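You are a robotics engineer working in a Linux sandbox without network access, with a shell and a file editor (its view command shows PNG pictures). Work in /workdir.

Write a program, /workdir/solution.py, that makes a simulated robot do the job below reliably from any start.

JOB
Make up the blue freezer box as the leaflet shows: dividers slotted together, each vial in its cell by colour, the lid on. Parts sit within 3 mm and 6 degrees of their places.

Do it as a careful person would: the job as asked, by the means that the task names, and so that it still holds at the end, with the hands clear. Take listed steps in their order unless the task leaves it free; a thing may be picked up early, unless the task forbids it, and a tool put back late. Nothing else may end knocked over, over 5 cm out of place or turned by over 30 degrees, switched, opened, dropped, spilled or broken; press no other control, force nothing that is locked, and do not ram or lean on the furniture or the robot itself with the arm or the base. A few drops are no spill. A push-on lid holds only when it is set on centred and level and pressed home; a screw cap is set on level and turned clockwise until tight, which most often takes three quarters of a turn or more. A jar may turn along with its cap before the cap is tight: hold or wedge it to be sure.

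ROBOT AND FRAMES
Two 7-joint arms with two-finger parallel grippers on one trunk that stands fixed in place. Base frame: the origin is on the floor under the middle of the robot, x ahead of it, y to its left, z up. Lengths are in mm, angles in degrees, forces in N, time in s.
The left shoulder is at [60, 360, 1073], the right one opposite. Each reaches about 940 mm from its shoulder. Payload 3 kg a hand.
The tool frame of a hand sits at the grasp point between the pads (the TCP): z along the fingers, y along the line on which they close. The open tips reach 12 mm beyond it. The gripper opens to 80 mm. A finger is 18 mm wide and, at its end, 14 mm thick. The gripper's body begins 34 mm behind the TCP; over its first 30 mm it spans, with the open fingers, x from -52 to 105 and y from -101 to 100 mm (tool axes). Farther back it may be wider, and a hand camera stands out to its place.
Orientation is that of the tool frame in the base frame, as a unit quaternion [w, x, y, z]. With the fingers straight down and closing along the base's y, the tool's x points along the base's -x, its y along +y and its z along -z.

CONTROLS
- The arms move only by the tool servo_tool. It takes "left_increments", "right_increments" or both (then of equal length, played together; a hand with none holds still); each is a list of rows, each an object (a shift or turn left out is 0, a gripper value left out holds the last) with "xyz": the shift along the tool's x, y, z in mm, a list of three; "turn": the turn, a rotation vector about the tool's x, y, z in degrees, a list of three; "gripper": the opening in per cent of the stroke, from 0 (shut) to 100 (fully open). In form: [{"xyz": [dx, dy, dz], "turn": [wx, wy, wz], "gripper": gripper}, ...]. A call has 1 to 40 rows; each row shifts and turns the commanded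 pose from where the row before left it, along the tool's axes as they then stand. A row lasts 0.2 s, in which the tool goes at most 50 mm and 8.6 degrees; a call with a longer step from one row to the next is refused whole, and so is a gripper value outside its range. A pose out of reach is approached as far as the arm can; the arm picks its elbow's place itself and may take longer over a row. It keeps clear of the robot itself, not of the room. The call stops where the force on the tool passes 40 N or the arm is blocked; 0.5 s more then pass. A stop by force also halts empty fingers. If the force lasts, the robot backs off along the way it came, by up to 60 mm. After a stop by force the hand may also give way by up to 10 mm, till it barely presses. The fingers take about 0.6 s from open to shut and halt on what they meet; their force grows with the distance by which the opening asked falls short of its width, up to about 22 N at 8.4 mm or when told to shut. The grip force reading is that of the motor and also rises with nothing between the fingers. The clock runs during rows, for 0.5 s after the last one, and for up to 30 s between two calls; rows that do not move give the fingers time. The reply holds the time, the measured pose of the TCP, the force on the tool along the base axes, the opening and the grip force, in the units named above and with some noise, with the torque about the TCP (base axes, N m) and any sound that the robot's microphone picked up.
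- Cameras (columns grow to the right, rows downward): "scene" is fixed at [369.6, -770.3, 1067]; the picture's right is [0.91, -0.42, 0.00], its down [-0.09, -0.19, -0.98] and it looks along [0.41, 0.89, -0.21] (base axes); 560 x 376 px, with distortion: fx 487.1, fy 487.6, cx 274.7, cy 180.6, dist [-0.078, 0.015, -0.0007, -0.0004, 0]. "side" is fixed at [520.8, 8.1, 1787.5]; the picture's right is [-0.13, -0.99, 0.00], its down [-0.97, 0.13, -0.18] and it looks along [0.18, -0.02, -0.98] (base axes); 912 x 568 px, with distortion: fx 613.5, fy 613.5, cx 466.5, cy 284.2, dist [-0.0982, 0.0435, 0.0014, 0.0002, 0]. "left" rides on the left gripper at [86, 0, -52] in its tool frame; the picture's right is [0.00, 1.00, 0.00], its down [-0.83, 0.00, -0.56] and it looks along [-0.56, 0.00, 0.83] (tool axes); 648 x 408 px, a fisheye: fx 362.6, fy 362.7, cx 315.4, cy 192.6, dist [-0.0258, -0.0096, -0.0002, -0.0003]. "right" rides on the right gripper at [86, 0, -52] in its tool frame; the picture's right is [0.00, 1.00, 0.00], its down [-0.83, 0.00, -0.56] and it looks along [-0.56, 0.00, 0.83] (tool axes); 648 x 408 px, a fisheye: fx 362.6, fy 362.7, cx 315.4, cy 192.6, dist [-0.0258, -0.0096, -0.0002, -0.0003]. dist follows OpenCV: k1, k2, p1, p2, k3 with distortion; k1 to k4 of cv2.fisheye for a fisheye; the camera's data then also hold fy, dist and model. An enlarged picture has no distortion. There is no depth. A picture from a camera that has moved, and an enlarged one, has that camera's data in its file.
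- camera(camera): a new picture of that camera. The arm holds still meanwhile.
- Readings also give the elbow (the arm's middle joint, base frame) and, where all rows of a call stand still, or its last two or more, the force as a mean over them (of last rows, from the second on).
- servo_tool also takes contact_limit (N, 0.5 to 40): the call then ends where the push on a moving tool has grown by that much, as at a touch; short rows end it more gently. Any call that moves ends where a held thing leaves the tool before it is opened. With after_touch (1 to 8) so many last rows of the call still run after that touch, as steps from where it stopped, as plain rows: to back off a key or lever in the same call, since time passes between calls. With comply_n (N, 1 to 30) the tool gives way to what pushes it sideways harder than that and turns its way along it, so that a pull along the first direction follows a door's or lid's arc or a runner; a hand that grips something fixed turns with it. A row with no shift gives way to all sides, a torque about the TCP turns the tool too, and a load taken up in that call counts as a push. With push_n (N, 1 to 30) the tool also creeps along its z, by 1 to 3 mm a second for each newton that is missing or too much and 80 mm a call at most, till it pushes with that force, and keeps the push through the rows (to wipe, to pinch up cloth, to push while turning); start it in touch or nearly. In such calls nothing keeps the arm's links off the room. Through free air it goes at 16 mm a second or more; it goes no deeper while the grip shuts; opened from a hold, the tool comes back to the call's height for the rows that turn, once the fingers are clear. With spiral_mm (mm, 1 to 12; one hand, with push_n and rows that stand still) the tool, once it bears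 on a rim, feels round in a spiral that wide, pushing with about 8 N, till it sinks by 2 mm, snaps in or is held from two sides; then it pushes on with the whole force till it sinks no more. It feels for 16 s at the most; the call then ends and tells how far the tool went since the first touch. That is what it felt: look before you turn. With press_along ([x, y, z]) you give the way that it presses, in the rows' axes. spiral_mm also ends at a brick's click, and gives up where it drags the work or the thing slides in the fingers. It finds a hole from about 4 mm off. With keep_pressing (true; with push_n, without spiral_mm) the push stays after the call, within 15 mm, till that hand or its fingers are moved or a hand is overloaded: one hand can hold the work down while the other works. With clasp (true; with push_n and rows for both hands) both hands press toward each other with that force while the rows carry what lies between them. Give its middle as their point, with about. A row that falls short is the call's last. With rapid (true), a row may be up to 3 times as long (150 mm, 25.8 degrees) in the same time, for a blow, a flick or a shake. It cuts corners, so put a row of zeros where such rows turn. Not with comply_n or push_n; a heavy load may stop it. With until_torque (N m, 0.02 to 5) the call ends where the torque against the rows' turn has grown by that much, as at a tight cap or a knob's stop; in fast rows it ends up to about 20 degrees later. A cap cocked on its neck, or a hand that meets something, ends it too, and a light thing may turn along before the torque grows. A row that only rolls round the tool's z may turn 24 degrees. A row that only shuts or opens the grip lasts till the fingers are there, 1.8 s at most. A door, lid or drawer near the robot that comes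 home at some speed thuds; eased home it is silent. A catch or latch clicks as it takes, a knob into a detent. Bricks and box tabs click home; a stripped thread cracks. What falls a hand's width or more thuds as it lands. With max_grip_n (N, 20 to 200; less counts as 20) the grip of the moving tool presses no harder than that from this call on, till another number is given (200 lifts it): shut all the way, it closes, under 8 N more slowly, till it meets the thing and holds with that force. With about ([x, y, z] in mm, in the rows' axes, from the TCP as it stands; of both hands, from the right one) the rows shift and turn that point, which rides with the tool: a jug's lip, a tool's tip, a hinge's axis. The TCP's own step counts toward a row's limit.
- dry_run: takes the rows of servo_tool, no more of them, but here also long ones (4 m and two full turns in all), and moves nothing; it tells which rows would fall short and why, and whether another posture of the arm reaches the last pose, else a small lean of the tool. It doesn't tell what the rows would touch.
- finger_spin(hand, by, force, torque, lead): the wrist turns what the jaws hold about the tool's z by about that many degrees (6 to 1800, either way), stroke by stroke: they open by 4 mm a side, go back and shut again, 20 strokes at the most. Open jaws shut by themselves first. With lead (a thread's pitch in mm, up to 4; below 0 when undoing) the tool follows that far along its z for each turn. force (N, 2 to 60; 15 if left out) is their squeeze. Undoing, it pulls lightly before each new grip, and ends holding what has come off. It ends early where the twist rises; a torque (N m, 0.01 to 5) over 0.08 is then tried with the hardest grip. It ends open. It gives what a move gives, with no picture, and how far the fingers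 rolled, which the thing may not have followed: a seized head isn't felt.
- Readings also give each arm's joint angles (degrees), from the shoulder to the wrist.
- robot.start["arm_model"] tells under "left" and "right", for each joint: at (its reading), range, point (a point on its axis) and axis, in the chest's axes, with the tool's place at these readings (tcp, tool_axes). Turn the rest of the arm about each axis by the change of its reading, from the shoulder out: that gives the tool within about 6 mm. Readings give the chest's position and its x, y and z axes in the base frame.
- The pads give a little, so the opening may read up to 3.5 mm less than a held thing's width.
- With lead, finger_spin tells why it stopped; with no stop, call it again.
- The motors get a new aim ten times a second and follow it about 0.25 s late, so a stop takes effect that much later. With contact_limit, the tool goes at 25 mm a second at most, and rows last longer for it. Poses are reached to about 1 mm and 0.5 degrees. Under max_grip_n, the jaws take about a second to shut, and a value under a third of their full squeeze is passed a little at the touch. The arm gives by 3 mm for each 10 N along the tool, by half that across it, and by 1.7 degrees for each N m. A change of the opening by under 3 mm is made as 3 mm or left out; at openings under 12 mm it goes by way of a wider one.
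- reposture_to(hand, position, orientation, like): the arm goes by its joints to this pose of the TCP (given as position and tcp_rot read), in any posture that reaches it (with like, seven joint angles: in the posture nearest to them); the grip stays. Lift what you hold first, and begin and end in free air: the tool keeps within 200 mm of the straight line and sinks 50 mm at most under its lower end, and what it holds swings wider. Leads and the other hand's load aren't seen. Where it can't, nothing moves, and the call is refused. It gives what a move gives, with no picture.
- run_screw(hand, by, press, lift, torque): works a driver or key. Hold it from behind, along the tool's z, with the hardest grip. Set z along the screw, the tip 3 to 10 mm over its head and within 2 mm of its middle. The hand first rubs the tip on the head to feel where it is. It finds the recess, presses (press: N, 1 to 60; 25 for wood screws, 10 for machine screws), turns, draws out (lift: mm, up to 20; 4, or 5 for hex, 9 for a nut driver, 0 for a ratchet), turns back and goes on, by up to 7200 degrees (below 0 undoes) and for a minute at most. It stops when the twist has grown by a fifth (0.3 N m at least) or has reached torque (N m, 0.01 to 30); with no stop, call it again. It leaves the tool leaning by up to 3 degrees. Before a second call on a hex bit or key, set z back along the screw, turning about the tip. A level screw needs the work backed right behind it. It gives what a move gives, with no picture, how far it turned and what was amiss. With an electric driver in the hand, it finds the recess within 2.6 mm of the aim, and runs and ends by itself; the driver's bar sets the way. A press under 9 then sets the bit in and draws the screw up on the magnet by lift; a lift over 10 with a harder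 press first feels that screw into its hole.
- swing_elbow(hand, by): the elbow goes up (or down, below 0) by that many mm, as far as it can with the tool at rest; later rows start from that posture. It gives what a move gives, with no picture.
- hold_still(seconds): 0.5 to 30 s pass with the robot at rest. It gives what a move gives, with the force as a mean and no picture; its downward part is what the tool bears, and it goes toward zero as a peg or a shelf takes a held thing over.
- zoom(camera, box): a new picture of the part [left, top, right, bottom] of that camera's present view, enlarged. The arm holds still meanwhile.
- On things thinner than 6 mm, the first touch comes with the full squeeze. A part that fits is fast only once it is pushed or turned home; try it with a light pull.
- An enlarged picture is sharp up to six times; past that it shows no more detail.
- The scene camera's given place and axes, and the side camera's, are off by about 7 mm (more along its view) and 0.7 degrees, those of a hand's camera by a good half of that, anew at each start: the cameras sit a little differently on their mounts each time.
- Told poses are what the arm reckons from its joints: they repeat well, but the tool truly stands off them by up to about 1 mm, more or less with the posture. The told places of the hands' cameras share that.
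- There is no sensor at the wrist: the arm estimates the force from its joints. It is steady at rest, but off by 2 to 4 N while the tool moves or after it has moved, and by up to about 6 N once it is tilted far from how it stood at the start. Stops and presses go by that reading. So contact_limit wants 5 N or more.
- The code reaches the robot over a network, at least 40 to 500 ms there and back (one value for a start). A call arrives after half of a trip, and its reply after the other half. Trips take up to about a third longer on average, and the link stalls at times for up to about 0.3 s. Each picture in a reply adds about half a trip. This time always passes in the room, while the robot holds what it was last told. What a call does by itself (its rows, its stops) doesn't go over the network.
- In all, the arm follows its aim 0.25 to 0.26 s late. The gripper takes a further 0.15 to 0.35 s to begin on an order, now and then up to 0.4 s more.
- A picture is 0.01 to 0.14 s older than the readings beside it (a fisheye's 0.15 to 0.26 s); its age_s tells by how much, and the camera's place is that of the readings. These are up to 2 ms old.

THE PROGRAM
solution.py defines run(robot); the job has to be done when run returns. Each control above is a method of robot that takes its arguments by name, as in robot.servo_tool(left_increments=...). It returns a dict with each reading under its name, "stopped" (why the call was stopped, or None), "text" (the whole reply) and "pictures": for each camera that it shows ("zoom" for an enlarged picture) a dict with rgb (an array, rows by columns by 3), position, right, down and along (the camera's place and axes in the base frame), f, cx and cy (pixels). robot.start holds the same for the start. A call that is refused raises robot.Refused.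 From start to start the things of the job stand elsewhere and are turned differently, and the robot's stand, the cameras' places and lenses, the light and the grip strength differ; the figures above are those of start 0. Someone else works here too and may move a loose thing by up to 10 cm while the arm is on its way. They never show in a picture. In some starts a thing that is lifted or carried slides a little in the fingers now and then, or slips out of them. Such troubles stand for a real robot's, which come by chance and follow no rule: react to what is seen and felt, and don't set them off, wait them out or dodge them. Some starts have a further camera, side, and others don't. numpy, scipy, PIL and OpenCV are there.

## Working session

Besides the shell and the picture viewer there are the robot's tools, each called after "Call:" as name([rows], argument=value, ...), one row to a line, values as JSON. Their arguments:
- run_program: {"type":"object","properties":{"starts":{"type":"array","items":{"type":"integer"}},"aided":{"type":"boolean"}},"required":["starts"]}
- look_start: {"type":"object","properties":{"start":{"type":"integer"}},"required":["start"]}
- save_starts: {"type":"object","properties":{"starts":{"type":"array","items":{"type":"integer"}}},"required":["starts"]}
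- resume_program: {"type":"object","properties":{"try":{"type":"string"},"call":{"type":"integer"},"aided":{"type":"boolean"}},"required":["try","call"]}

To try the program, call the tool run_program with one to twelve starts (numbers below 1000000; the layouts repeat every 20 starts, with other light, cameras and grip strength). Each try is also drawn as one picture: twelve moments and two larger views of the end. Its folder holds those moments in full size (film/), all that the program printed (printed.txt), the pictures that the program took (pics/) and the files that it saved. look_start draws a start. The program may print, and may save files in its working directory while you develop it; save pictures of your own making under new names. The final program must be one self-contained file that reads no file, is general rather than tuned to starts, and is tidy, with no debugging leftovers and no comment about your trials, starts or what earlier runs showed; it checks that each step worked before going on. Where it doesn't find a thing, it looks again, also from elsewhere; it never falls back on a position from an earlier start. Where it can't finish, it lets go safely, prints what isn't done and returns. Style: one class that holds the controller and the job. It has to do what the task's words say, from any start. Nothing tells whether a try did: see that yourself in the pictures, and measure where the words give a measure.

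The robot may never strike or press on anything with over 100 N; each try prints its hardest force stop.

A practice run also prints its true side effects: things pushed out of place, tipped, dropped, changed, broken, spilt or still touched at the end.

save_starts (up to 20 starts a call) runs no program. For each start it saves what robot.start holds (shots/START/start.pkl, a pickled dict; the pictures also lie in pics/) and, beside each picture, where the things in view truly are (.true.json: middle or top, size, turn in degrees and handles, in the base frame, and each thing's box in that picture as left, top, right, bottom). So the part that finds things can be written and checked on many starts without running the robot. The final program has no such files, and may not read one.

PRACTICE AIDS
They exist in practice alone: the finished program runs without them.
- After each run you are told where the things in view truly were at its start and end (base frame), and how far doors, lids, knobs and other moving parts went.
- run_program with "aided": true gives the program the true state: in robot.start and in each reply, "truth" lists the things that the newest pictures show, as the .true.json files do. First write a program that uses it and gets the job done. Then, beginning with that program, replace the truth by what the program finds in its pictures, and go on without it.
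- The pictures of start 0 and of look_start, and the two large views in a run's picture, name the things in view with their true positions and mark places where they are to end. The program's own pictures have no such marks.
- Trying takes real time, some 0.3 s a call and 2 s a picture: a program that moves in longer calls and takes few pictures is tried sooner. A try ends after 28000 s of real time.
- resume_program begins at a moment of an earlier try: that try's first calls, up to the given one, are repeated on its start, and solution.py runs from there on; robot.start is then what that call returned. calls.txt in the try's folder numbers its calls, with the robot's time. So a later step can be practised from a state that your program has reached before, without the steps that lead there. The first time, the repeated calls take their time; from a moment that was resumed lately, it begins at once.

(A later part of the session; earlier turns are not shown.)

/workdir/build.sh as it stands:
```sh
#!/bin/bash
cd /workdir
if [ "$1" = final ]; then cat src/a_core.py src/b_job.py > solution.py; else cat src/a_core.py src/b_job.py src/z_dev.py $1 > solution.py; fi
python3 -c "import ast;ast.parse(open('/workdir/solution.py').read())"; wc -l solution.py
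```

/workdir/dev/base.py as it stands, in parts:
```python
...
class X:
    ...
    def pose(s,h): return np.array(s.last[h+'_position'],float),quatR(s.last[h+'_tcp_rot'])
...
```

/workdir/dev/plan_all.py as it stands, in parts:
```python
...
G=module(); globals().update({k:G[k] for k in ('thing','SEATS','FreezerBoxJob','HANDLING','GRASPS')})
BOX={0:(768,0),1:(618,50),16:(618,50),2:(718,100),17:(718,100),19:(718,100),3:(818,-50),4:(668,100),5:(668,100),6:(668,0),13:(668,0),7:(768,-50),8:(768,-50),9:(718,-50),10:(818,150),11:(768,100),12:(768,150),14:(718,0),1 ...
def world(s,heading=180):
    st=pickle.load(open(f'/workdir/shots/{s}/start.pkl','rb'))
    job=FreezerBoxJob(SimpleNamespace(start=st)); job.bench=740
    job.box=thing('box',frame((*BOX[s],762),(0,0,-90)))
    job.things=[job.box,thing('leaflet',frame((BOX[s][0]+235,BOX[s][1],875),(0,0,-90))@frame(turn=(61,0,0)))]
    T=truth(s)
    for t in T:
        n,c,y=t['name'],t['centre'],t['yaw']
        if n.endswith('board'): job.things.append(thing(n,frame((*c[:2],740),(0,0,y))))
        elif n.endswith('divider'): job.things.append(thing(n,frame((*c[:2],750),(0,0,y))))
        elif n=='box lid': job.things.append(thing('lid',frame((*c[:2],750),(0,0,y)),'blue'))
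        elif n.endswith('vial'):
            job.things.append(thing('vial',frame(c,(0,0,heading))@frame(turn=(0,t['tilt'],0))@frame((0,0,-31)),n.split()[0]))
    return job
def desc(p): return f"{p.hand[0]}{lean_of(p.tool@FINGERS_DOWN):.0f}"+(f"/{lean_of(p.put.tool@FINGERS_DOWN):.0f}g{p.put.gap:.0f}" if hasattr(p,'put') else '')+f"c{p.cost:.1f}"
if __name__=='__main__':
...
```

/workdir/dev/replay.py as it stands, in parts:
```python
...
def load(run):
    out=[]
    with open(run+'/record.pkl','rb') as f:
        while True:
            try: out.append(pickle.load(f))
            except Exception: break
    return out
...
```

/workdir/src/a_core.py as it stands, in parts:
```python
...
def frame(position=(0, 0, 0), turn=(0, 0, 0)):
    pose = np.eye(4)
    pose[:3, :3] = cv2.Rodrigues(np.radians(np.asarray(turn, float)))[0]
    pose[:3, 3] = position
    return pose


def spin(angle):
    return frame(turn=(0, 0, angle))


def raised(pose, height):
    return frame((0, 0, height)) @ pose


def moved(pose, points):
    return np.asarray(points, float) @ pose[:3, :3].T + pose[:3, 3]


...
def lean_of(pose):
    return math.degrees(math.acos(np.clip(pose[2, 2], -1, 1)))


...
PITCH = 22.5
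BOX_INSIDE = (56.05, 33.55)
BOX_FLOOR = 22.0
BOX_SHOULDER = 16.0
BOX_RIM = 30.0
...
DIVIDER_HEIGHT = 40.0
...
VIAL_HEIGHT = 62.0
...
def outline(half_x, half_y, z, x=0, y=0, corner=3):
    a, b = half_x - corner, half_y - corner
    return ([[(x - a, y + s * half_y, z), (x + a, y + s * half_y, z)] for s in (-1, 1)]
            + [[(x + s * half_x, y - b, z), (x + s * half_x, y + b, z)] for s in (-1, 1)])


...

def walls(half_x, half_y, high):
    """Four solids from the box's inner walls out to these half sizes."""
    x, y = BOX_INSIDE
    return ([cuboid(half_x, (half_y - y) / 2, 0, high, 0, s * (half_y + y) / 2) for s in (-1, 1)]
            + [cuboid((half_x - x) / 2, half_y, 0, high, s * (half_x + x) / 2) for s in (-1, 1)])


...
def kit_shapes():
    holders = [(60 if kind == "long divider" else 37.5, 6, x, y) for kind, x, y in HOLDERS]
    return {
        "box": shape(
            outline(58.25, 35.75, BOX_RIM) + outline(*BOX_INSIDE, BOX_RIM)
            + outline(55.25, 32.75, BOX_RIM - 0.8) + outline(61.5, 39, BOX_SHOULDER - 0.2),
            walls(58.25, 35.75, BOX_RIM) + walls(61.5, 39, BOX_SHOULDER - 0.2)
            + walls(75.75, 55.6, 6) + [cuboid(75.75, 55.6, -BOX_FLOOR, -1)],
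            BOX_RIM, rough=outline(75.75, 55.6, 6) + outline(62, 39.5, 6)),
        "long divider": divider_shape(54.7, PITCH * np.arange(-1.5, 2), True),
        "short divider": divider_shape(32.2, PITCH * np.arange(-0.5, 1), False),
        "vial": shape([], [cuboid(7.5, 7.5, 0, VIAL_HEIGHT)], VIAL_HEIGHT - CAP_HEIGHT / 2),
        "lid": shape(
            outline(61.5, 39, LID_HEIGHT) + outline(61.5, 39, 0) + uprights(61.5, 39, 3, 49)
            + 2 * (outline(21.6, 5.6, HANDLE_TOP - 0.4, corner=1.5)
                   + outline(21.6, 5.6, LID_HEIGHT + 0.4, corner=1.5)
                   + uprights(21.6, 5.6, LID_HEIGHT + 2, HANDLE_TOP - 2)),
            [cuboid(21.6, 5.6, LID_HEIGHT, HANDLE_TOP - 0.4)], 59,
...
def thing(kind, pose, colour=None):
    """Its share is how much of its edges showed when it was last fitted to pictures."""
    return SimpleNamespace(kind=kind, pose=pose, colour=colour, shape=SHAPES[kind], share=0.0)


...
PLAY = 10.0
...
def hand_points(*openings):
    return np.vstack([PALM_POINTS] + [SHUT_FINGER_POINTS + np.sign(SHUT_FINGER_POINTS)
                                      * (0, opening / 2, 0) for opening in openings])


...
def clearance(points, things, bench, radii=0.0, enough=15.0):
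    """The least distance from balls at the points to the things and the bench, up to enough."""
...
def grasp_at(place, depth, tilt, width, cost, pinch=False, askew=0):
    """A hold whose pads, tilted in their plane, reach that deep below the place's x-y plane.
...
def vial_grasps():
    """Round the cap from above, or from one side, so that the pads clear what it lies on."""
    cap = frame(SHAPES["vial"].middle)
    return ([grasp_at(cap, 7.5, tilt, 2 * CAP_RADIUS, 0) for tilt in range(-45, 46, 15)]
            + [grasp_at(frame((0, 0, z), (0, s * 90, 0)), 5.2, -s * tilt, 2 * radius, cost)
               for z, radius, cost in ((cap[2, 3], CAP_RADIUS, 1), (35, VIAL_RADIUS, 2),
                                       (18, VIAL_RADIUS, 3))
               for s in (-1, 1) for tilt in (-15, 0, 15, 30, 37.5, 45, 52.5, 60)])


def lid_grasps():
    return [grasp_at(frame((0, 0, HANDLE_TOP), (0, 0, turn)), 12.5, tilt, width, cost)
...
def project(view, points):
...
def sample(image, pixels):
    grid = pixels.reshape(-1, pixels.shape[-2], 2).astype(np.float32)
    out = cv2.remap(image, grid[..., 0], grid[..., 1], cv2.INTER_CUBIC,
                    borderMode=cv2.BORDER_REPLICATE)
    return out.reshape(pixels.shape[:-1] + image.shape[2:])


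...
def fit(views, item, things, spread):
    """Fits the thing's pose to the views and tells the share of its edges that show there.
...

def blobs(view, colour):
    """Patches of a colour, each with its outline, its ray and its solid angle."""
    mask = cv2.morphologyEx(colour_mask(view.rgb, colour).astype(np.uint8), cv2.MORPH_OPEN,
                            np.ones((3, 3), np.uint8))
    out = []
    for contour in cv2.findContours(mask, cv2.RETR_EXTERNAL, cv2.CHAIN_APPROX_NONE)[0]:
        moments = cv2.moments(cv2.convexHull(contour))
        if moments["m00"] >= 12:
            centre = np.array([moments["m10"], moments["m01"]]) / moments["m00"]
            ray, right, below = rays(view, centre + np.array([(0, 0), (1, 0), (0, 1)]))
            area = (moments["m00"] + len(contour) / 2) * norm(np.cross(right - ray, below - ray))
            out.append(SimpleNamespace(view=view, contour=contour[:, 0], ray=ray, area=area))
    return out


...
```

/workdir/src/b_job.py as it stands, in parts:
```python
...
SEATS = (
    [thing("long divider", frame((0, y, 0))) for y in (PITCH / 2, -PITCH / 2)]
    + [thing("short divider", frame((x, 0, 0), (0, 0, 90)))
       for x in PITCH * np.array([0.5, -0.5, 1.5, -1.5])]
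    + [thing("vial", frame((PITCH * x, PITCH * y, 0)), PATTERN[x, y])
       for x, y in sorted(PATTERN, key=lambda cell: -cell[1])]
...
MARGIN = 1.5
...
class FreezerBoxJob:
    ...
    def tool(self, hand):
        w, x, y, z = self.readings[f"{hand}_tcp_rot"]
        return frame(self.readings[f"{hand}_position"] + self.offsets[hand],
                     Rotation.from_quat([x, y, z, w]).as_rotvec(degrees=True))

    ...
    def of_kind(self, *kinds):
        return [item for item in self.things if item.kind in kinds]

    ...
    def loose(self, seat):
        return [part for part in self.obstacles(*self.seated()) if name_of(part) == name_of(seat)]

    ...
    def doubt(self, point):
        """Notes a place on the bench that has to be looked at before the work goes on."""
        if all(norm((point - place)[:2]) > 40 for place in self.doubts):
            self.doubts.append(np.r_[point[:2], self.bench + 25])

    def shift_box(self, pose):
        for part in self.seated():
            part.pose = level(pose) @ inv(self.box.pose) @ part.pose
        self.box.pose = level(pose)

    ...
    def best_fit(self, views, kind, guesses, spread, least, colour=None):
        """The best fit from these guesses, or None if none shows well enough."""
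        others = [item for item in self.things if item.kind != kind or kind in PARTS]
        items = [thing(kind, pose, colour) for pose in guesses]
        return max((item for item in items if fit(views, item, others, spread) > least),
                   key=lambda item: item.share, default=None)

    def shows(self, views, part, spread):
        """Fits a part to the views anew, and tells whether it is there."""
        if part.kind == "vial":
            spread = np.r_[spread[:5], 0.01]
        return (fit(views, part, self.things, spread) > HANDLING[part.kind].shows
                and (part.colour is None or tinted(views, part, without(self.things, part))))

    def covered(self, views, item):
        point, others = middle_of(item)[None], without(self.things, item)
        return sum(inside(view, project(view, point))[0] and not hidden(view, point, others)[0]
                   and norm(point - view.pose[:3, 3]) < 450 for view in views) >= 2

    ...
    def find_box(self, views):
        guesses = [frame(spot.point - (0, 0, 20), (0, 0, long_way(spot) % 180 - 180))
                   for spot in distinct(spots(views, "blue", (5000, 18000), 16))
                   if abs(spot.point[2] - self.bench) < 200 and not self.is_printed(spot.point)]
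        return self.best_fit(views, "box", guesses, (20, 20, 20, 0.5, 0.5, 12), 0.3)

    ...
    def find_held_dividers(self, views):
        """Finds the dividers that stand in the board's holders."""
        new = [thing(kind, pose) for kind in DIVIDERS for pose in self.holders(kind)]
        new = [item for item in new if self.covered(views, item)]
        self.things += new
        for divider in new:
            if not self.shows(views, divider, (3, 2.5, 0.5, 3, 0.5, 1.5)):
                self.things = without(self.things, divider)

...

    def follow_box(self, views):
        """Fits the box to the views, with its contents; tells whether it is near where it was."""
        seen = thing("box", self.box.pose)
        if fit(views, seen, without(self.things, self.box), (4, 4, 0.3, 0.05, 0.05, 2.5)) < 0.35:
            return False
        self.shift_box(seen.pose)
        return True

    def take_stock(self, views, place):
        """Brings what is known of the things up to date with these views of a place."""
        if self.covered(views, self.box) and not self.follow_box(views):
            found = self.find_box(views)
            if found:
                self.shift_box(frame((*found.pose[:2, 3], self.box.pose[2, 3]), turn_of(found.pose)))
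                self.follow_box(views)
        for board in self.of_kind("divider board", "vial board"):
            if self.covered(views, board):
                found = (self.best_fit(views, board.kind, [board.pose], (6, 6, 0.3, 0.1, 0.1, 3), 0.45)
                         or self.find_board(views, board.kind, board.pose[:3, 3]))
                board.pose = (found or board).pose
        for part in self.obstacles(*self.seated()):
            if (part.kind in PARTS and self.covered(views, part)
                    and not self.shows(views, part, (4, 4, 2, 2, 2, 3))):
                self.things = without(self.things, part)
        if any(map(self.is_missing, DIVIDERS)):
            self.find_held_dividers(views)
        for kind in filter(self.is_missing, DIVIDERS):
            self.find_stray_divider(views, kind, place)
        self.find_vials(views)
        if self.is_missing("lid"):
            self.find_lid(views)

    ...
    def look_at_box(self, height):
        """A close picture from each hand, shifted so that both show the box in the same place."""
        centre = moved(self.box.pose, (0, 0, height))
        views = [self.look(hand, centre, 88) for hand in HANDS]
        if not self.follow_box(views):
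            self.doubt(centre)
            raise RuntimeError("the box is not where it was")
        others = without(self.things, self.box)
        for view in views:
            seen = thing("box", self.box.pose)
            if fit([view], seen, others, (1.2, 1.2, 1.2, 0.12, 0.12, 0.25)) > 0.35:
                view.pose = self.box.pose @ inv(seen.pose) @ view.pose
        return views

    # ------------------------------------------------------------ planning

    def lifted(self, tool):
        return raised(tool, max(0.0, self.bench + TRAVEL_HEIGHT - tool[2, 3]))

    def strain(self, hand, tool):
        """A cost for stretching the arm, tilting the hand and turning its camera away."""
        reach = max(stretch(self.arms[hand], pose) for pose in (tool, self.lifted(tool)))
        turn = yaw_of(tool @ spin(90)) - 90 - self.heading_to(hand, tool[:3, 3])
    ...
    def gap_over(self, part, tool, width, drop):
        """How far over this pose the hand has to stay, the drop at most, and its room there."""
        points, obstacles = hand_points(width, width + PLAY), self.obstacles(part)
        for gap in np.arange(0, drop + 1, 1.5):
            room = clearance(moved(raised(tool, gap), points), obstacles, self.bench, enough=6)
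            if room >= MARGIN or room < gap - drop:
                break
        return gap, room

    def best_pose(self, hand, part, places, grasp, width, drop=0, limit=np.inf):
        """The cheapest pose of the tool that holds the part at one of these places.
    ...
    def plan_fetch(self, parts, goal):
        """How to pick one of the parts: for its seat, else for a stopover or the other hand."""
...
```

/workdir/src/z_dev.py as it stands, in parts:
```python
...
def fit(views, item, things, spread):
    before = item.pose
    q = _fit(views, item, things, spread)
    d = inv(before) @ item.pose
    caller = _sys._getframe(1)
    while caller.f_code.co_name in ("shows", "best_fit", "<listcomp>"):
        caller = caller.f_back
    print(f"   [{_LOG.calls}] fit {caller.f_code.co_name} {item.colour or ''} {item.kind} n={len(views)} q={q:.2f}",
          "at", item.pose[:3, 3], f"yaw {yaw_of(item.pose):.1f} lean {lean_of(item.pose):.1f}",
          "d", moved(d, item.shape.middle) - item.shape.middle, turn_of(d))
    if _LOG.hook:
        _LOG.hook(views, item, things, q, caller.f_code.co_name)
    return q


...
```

```bash
cd /workdir && python3 - <<'EOF'
a=open('src/a_core.py').read(); b=open('src/b_job.py').read()
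def rep(s,old,new):
    assert s.count(old)==1,(s.count(old),old)
    return s.replace(old,new)
a=rep(a,'''def walls(half_x, half_y, high):
    """Four solids from the box's inner walls out to these half sizes."""
    x, y = BOX_INSIDE
''','''def walls(half_x, half_y, high, inner=BOX_INSIDE):
    """Four solids from the inner half sizes out to these."""
    x, y = inner
''')
a=rep(a,'''            BOX_RIM, rough=outline(75.75, 55.6, 6) + outline(62, 39.5, 6)),
''','''            BOX_RIM, rough=outline(75.75, 55.6, 6) + outline(62, 39.5, 6),
            clear=walls(*BOX_INSIDE, BOX_RIM, BOX_RIBS)),
''')
a=rep(a,'''BOX_FLOOR = 22.0
''','''BOX_RIBS = (52.5, 30.0)
BOX_FLOOR = 22.0
''')
a=rep(a,'''def blobs(view, colour):
''','''def gleam(views, divider):
    """How many times as bright as the pictures on the whole a divider's upper edge is."""
    points = moved(divider.pose, [[(x, 0, DIVIDER_HEIGHT) for x in (-PITCH, 0, PITCH)]])
    return np.median([sample(view.rgb, project(view, points)).min(-1)
                      / (1 + np.median(view.rgb.min(-1))) for view in views])


def blobs(view, colour):
''')
b=rep(b,'''            if not self.shows(views, divider, (3, 2.5, 0.5, 3, 0.5, 1.5)):
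''','''            share = fit(views, divider, self.things, (3, 2.5, 0.5, 3, 0.5, 1.5))
            if share < (0.45 if gleam(views, divider) > 1.5 else 0.65):
''')
b=rep(b,'''        """How far over this pose the hand has to stay, the drop at most, and its room there."""
        points, obstacles = hand_points(width, width + PLAY), self.obstacles(part)
        for gap in np.arange(0, drop + 1, 1.5):
            room = clearance(moved(raised(tool, gap), points), obstacles, self.bench, enough=6)
            if room >= MARGIN or room < gap - drop:
''','''        """How far over this pose the hand has to stay, the drop at most, and its room there.

        Fingers that open against something on both sides would wedge and lift it.
        """
        points, obstacles = hand_points(width, width + PLAY), self.obstacles(part)
        for gap in np.arange(0, drop + 1, 1.5):
            room = clearance(moved(raised(tool, gap), points), obstacles, self.bench, enough=6)
            if room >= 1.8 * MARGIN or room < gap - drop:
''')
old=b[b.index("    def follow_box"):b.index("        for board in self.of_kind(\"divider board\", \"vial board\"):\n            if self.covered")]
b=rep(b,old,'''    def follow_box(self, views, elsewhere=()):
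        """Fits the box, with its contents, where it was or elsewhere; tells whether it shows."""
        seen = self.best_fit(views, "box", [self.box.pose, *elsewhere],
                             (4, 4, 0.3, 0.05, 0.05, 2.5), 0.4)
        if seen:
            self.shift_box(seen.pose)
        return seen is not None

    def take_stock(self, views, place):
        """Brings what is known of the things up to date with these views of a place."""
        if self.covered(views, self.box):
            self.follow_box(views, [
                raised(box.pose, rise) for box in filter(None, [self.find_box(views)])
                if abs(rise := (self.box.pose - box.pose)[2, 3]) < 8])
''')
old=b[b.index("        if not self.follow_box(views):\n            self.doubt(centre)"):b.index("    # ------------------------------------------------------------ planning")]
b=rep(b,old,'''        self.follow_box(views)
        sightings = [self.best_fit([view], "box", [self.box.pose], (1.2, 1.2, 1.2, 0.12, 0.12, 0.25),
                                   0.35) for view in views]
        if not any(seen and seen.share > 0.6 for seen in sightings):
            self.doubt(centre)
            raise RuntimeError("the box is not where it was")
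        for view, seen in zip(views, sightings):
            if seen:
                view.pose = self.box.pose @ inv(seen.pose) @ view.pose
        return views

''')
b=rep(b,'''        """Fits the box, with its contents, where it was or elsewhere; tells whether it shows."""
''','''        """Finds the box anew, with its contents: where it was, or at a pose elsewhere."""
''')
b=rep(b,"        return seen is not None\n","")
open('src/a_core.py','w').write(a); open('src/b_job.py','w').write(b)
z=open('src/z_dev.py').read()
z=z.replace('("shows", "best_fit", "<listcomp>")','("shows", "best_fit", "<listcomp>", "<genexpr>")')
open('src/z_dev.py','w').write(z)
EOF
./build.sh; cd dev; (python3 plan_all.py 0 3 5 9 10 & python3 plan_all.py 1 11 14 18 19; wait) 2>&1 | cut -c1-330
```

```text
1926 solution.py
0 (768, 0) lo:l30/30g6c4.2 lo:l15/15g15c3.9 sh:l15/15g12c3.3 sh:l15/15g15c3.7 sh:l15/15g15c4.2 sh:l15/15g15c3.7 vi:l15/15g0c1.0 vi:r15/15g0c0.7 vi:r15/15g0c2.0 vi:l30/30g0c1.7 vi:r15/15g0c0.8 vi:r15/15g0c2.0 vi:r0/0g0c0.4 li:r15/15g0c1.7 11s
1 (618, 50) lo:l0/0g6c2.1 lo:l0/0g15c3.3 sh:r0/0g12c2.7 sh:l0/0g15c3.1 sh:l0/0g15c3.2 sh:l0/0g15c3.2 vi:l0/0g0c0.0 vi:r0/0g0c0.1 vi:l0/0g0c0.4 vi:l0/0g0c0.0 vi:r0/0g0c0.0 vi:r0/0g0c0.5 vi:l0/0g0c0.4 li:r0/0g0c0.6 11s
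3 (818, -50) lo:RELAY l15c0.7(9s) lo:l30/30g15c11.1 sh:l30/30g10c6.8 sh:l30/30g15c6.2 sh:l45/45g15c8.5 sh:l30/30g15c5.5 vi:r30/30g0c1.7 vi:r30/30g0c1.9 vi:r15/15g0c2.7 vi:r30/30g0c2.4 vi:r15/15g0c0.7 vi:r15/15g0c2.1 vi:r15/15g0c1.9 li:r15/15g0c2.3 22s
11 (768, 100) [red lies 30] [yellow lies 15] lo:l0/0g6c2.1 lo:l0/0g15c3.4 sh:l0/0g12c2.8 sh:l0/0g15c3.1 sh:l0/0g15c3.3 sh:l0/0g15c3.1 vi:l30/30g0c2.7 vi:l15/15g0c0.7 vi:l15/15g0c1.9 vi:l15/15g0c0.7 vi:RELAY r14/15g0c6.1(38s) vi:l15/15g0c1.9 vi:RELAY r1/0g0c5.3(40s) li:r30/30g0c3.4 87s
5 (668, 100) [red lies -150] lo:l0/0g6c2.1 lo:l0/0g15c3.4 sh:l0/0g12c2.8 sh:l0/0g15c3.1 sh:l0/0g15c3.2 sh:l0/0g15c3.2 vi:l0/0g0c0.7 vi:l0/0g0c0.0 vi:l0/0g0c0.4 vi:l0/0g0c0.1 vi:r0/0g0c0.0 vi:l0/0g0c0.4 vi:RELAY l36/37g0c9.3(54s) li:r0/0g0c0.6 66s
9 (718, -50) [green lies 150] lo:l15/15g6c2.5 lo:l0/0g15c3.3 sh:r0/0g12c2.9 sh:l0/0g15c3.5 sh:l15/15g15c3.6 sh:l0/0g15c3.1 vi:r0/0g0c0.2 vi:r0/0g0c0.0 vi:l44/45g2c7.3 vi:r0/0g0c0.5 vi:r0/0g0c0.3 vi:r0/0g0c0.4 vi:r0/0g0c0.4 li:r0/0g0c0.7 12s
10 (818, 150) lo:l15/15g6c5.0 lo:l16/15g15c10.5 sh:l15/15g12c3.3 sh:l15/15g15c3.7 sh:l15/15g15c3.7 sh:l15/15g15c3.7 vi:l15/15g0c0.5 vi:l15/15g0c1.9 vi:l30/30g6c4.6 vi:l15/15g0c0.5 vi:r45/45g0c5.4 vi:l15/15g0c3.4 vi:l30/30g6c3.8 li:RELAY r45/45g0c4.7 13s
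14 (718, 0) [green lies 30] lo:l0/0g6c2.1 lo:l0/0g15c3.3 sh:l0/0g12c2.8 sh:l0/0g15c3.1 sh:l0/0g15c3.3 sh:l0/0g15c3.1 vi:l0/0g0c0.1 vi:r0/0g0c0.2 vi:NONE vi:l15/15g0c0.6 vi:r0/0g0c0.1 vi:r0/0g0c0.5 vi:r0/0g0c0.4 li:r0/0g0c0.6 53s
18 (818, 50) lo:l30/30g6c8.2 lo:l30/30g15c6.6 sh:l30/30g10c4.1 sh:l15/15g15c4.1 sh:l30/30g15c4.7 sh:l15/15g15c3.5 vi:l30/30g0c1.7 vi:r30/30g0c4.0 vi:l30/30g6c4.9 vi:l30/30g0c1.9 vi:r30/30g0c1.9 vi:r38/38g2c5.0 vi:r30/30g6c3.9 li:r45/45g0c4.4 16s
19 (718, 100) [green lies 180] lo:l0/0g6c2.1 lo:l0/0g15c3.4 sh:l0/0g12c2.8 sh:l0/0g15c3.1 sh:l0/0g15c3.1 sh:l0/0g15c3.1 vi:l0/0g0c0.1 vi:l0/0g0c0.4 vi:RELAY r1/0g0c3.7(42s) vi:l0/0g0c0.1 vi:l0/0g0c0.3 vi:l0/0g0c0.4 vi:l0/0g0c0.4 li:r15/15g0c1.8 51s
```

```bash
cd /workdir/dev && cat > t39.py <<'EOF'
"""planner stress test: a random lying vial. usage: t39.py seed0 seed1"""
from plan_all import *
def scenario(seed):
    rng=np.random.default_rng(seed); s=int(rng.integers(20)); job=world(s)
    for v in job.of_kind('vial'):
        if lean_of(v.pose)>45: job.things=G['without'](job.things,v)
    V=job.of_kind('vial'); v=V[rng.integers(len(V))]
    board=job.of_kind('vial board')[0]
    for _ in range(999):
        c=v.pose[:2,3]+rng.uniform(-110,110,2)
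        if norm(c-v.pose[:2,3])>110 or c[0]<BOX[s][0]-185: continue
        h=rng.uniform(-180,180)
        for z in (748,758):
            p=frame((*c,z),(0,0,h))@frame(turn=(0,90,0))@frame((0,0,-31))
            P=moved(p,[(0,0,k) for k in range(0,63,6)])
            if clearance(P,job.obstacles(v),-1e9,8)>(6 if z==748 else -0.1) and (z==748 or (np.abs(moved(inv(board.pose),P)[:,:2])<(85,100)).all() and clearance(P+(0,0,10),job.obstacles(v),-1e9,8)>4): break
        else: continue
        break
    v.pose=p
    for seat in SEATS[:6]:
        job.loose(seat)[0].pose=job.box.pose@seat.pose
    return s,job,v,h
if __name__=='__main__':
  for seed in range(int(sys.argv[1]),int(sys.argv[2])):
    s,job,v,h=scenario(seed); t=time.time()
    for seat in SEATS[6:13]:
        goal=job.box.pose@seat.pose; parts=job.loose(seat)
        others=[p for p in parts if p is not v]
        if others: others[0].pose=goal; continue
        if not parts: job.things.append(thing('vial',goal,seat.colour)); continue
        res='NONE'
        for m in (G['MARGIN'],G['TIGHT_MARGIN']):
            job.margin=m; p=job.plan_fetch([v],goal)
            if p:
                direct=norm((p.put.tool@inv(p.grasp.pose)-goal)[:3,3])<1
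                res=('' if direct else 'RELAY ')+desc(p)+(' TIGHT' if m<0 else ''); break
        print(seed,s,BOX[s],v.colour,moved(v.pose,(0,0,31)).round()-(*BOX[s],0),round(h),res,f'{time.time()-t:.0f}s',flush=True); break
EOF
(timeout 570 python3 t39.py 0 30 > /tmp/a.txt & timeout 570 python3 t39.py 30 60 > /tmp/b.txt; wait); cat /tmp/a.txt /tmp/b.txt
```

```text
0 17 (718, 100) green [-169. -252.  748.] 53 RELAY r0/0g0c4.1 49s
30 2 (718, 100) yellow [-172. -232.  748.] 33 l15/75g0c8.1 2s
31 10 (818, 150) yellow [  15. -403.  748.] -162 r30/60g0c9.1 1s
32 17 (718, 100) red [ -39. -118.  748.] 175 r0/90g0c14.5 TIGHT 53s
33 17 (718, 100) purple [-171. -285.  748.] -174 r15/75g0c7.8 3s
34 1 (618, 50) red [-143.  -57.  748.] 180 r15/75g0c7.9 4s
35 2 (718, 100) purple [-181. -299.  748.] 124 r45/45g2c7.3 3sTraceback (most recent call last):
  File "/workdir/dev/t39.py", line 25, in <module>
    s,job,v,h=scenario(seed); t=time.time()
              ~~~~~~~~^^^^^^
  File "/workdir/dev/t39.py", line 8, in scenario
    board=job.of_kind('vial board')[0]
          ~~~~~~~~~~~~~~~~~~~~~~~~~^^^
IndexError: list index out of range
Traceback (most recent call last):
  File "/workdir/dev/t39.py", line 25, in <module>
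    s,job,v,h=scenario(seed); t=time.time()
              ~~~~~~~~^^^^^^
  File "/workdir/dev/t39.py", line 8, in scenario
    board=job.of_kind('vial board')[0]
          ~~~~~~~~~~~~~~~~~~~~~~~~~^^^
IndexError: list index out of range
```

```bash
cd /workdir/dev && python3 - <<'EOF'
s=open('plan_all.py').read()
s=s.replace("    return job\ndef desc","""    for kind in ('vial board','divider board'):
        if not job.of_kind(kind):
            f=[f for f in sorted(glob.glob('/workdir/runs/*/end.pkl')) if int(f.split('start')[1].split('/')[0])%20==s and 'start40' not in f]
            if f: job.things+=[thing(*t) for t in pickle.load(open(f[-1],'rb'))['things'] if t[0]==kind]
    return job
def desc""")
open('plan_all.py','w').write(s)
s=open('t39.py').read()
s=s.replace("s=int(rng.integers(20)); job=world(s)\n","s=int(rng.integers(20)); job=world(s)\n    while not job.of_kind('vial board'): s=int(rng.integers(20)); job=world(s)\n")
open('t39.py','w').write(s)
EOF
(timeout 570 python3 t39.py 1 30 > /tmp/a.txt & timeout 570 python3 t39.py 36 70 > /tmp/b.txt; wait); cat /tmp/a.txt /tmp/b.txt | awk '{if (/NONE|TIGHT|RELAY/) print; else n++} END{print n, "direct"}'
```

```text
1 9 (718, -50) purple [ -27. -109.  748.] 150 NONE 100s
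5 13 (668, 0) red [-145. -218.  748.] -82 RELAY r37/37g0c17.9 TIGHT 99s
13 17 (718, 100) red [  22. -306.  758.] -180 NONE 90s
15 18 (818, 50) purple [  14. -114.  748.] 20 NONE 63s
16 10 (818, 150) green [ -70. -363.  748.] -55 RELAY r0/0g0c4.6 33s
19 11 (768, 100) green [-161. -250.  748.] 101 RELAY l0/0g0c6.1 40s
21 6 (668, 0) purple [ -66. -106.  748.] 23 RELAY r0/0g0c5.0 48s
38 9 (718, -50) yellow [-167. -192.  748.] 14 RELAY r0/0g0c4.0 48s
40 11 (768, 100) purple [   1. -101.  748.] -9 NONE 71s
42 1 (618, 50) red [-128. -147.  748.] -86 NONE 100s
43 10 (818, 150) purple [ -7. -97. 748.] 1 NONE 68s
45 18 (818, 50) purple [-130. -129.  748.] -117 RELAY r0/0g0c6.0 37s
46 10 (818, 150) yellow [-117. -352.  748.] 44 RELAY r15/15g0c5.2 29s
49 0 (768, 0) purple [-125. -325.  748.] 117 RELAY r0/0g0c6.2 38s
50 15 (668, 50) red [-155. -209.  748.] -61 RELAY l0/0g0c5.1 52s
55 19 (718, 100) red [   6. -271.  758.] -3 NONE 80s
26 direct
```

```bash
cd /workdir && python3 - <<'EOF'
a=open('src/a_core.py').read()
def rep(s,old,new):
    assert s.count(old)==1,(s.count(old),old)
    return s.replace(old,new)
a=rep(a,'''    """Round the cap from above, or from one side, so that the pads clear what it lies on."""
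''','''    """Round the cap from above; or, clear of what it lies on, from one side or by its ends."""
''')
a=rep(a,'''               for s in (-1, 1) for tilt in (-15, 0, 15, 30, 37.5, 45, 52.5, 60)])
''','''               for s in (-1, 1) for tilt in (-15, 0, 15, 30, 37.5, 45, 52.5, 60)]
            + [grasp_at(frame((0, 0, VIAL_HEIGHT / 2), (0, 90, 0)) @ spin(turn), 5.2, tilt,
                        VIAL_HEIGHT, 6) for turn in (-90, 90) for tilt in (-30, -15, 0, 15, 30)])
''')
open('src/a_core.py','w').write(a)
EOF
cd dev; (for s in 1 5 13 15; do python3 t39.py $s $((s+1)); done > /tmp/a.txt & for s in 40 42 43 55; do python3 t39.py $s $((s+1)); done > /tmp/b.txt; wait); cat /tmp/a.txt /tmp/b.txt; python3 plan_all.py 14
```

```text
1 9 (718, -50) purple [ -27. -109.  748.] 150 NONE 114s
5 13 (668, 0) red [-145. -218.  748.] -82 RELAY r0/0g0c8.5 60s
13 17 (718, 100) red [  22. -306.  758.] -180 RELAY r15/0g0c9.4 54s
15 18 (818, 50) purple [  14. -114.  748.] 20 NONE 77s
40 11 (768, 100) purple [   1. -101.  748.] -9 NONE 84s
42 1 (618, 50) red [-128. -147.  748.] -86 RELAY r0/0g0c8.6 59s
43 10 (818, 150) purple [ -7. -97. 748.] 1 NONE 80s
55 19 (718, 100) red [   6. -271.  758.] -3 NONE 93s
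14 (718, 0) [green lies 30] lo:l0/0g6c2.1 lo:l0/0g15c3.3 sh:l0/0g12c2.8 sh:l0/0g15c3.1 sh:l0/0g15c3.3 sh:l0/0g15c3.1 vi:l0/0g0c0.1 vi:r0/0g0c0.2 vi:RELAY r1/0g0c10.0(51s) vi:l15/15g0c0.6 vi:r0/0g0c0.1 vi:r0/0g0c0.5 vi:r0/0g0c0.4 li:r0/0g0c0.6 59s
```

```bash
cd /workdir && ./build.sh
```

```text
1928 solution.py
```

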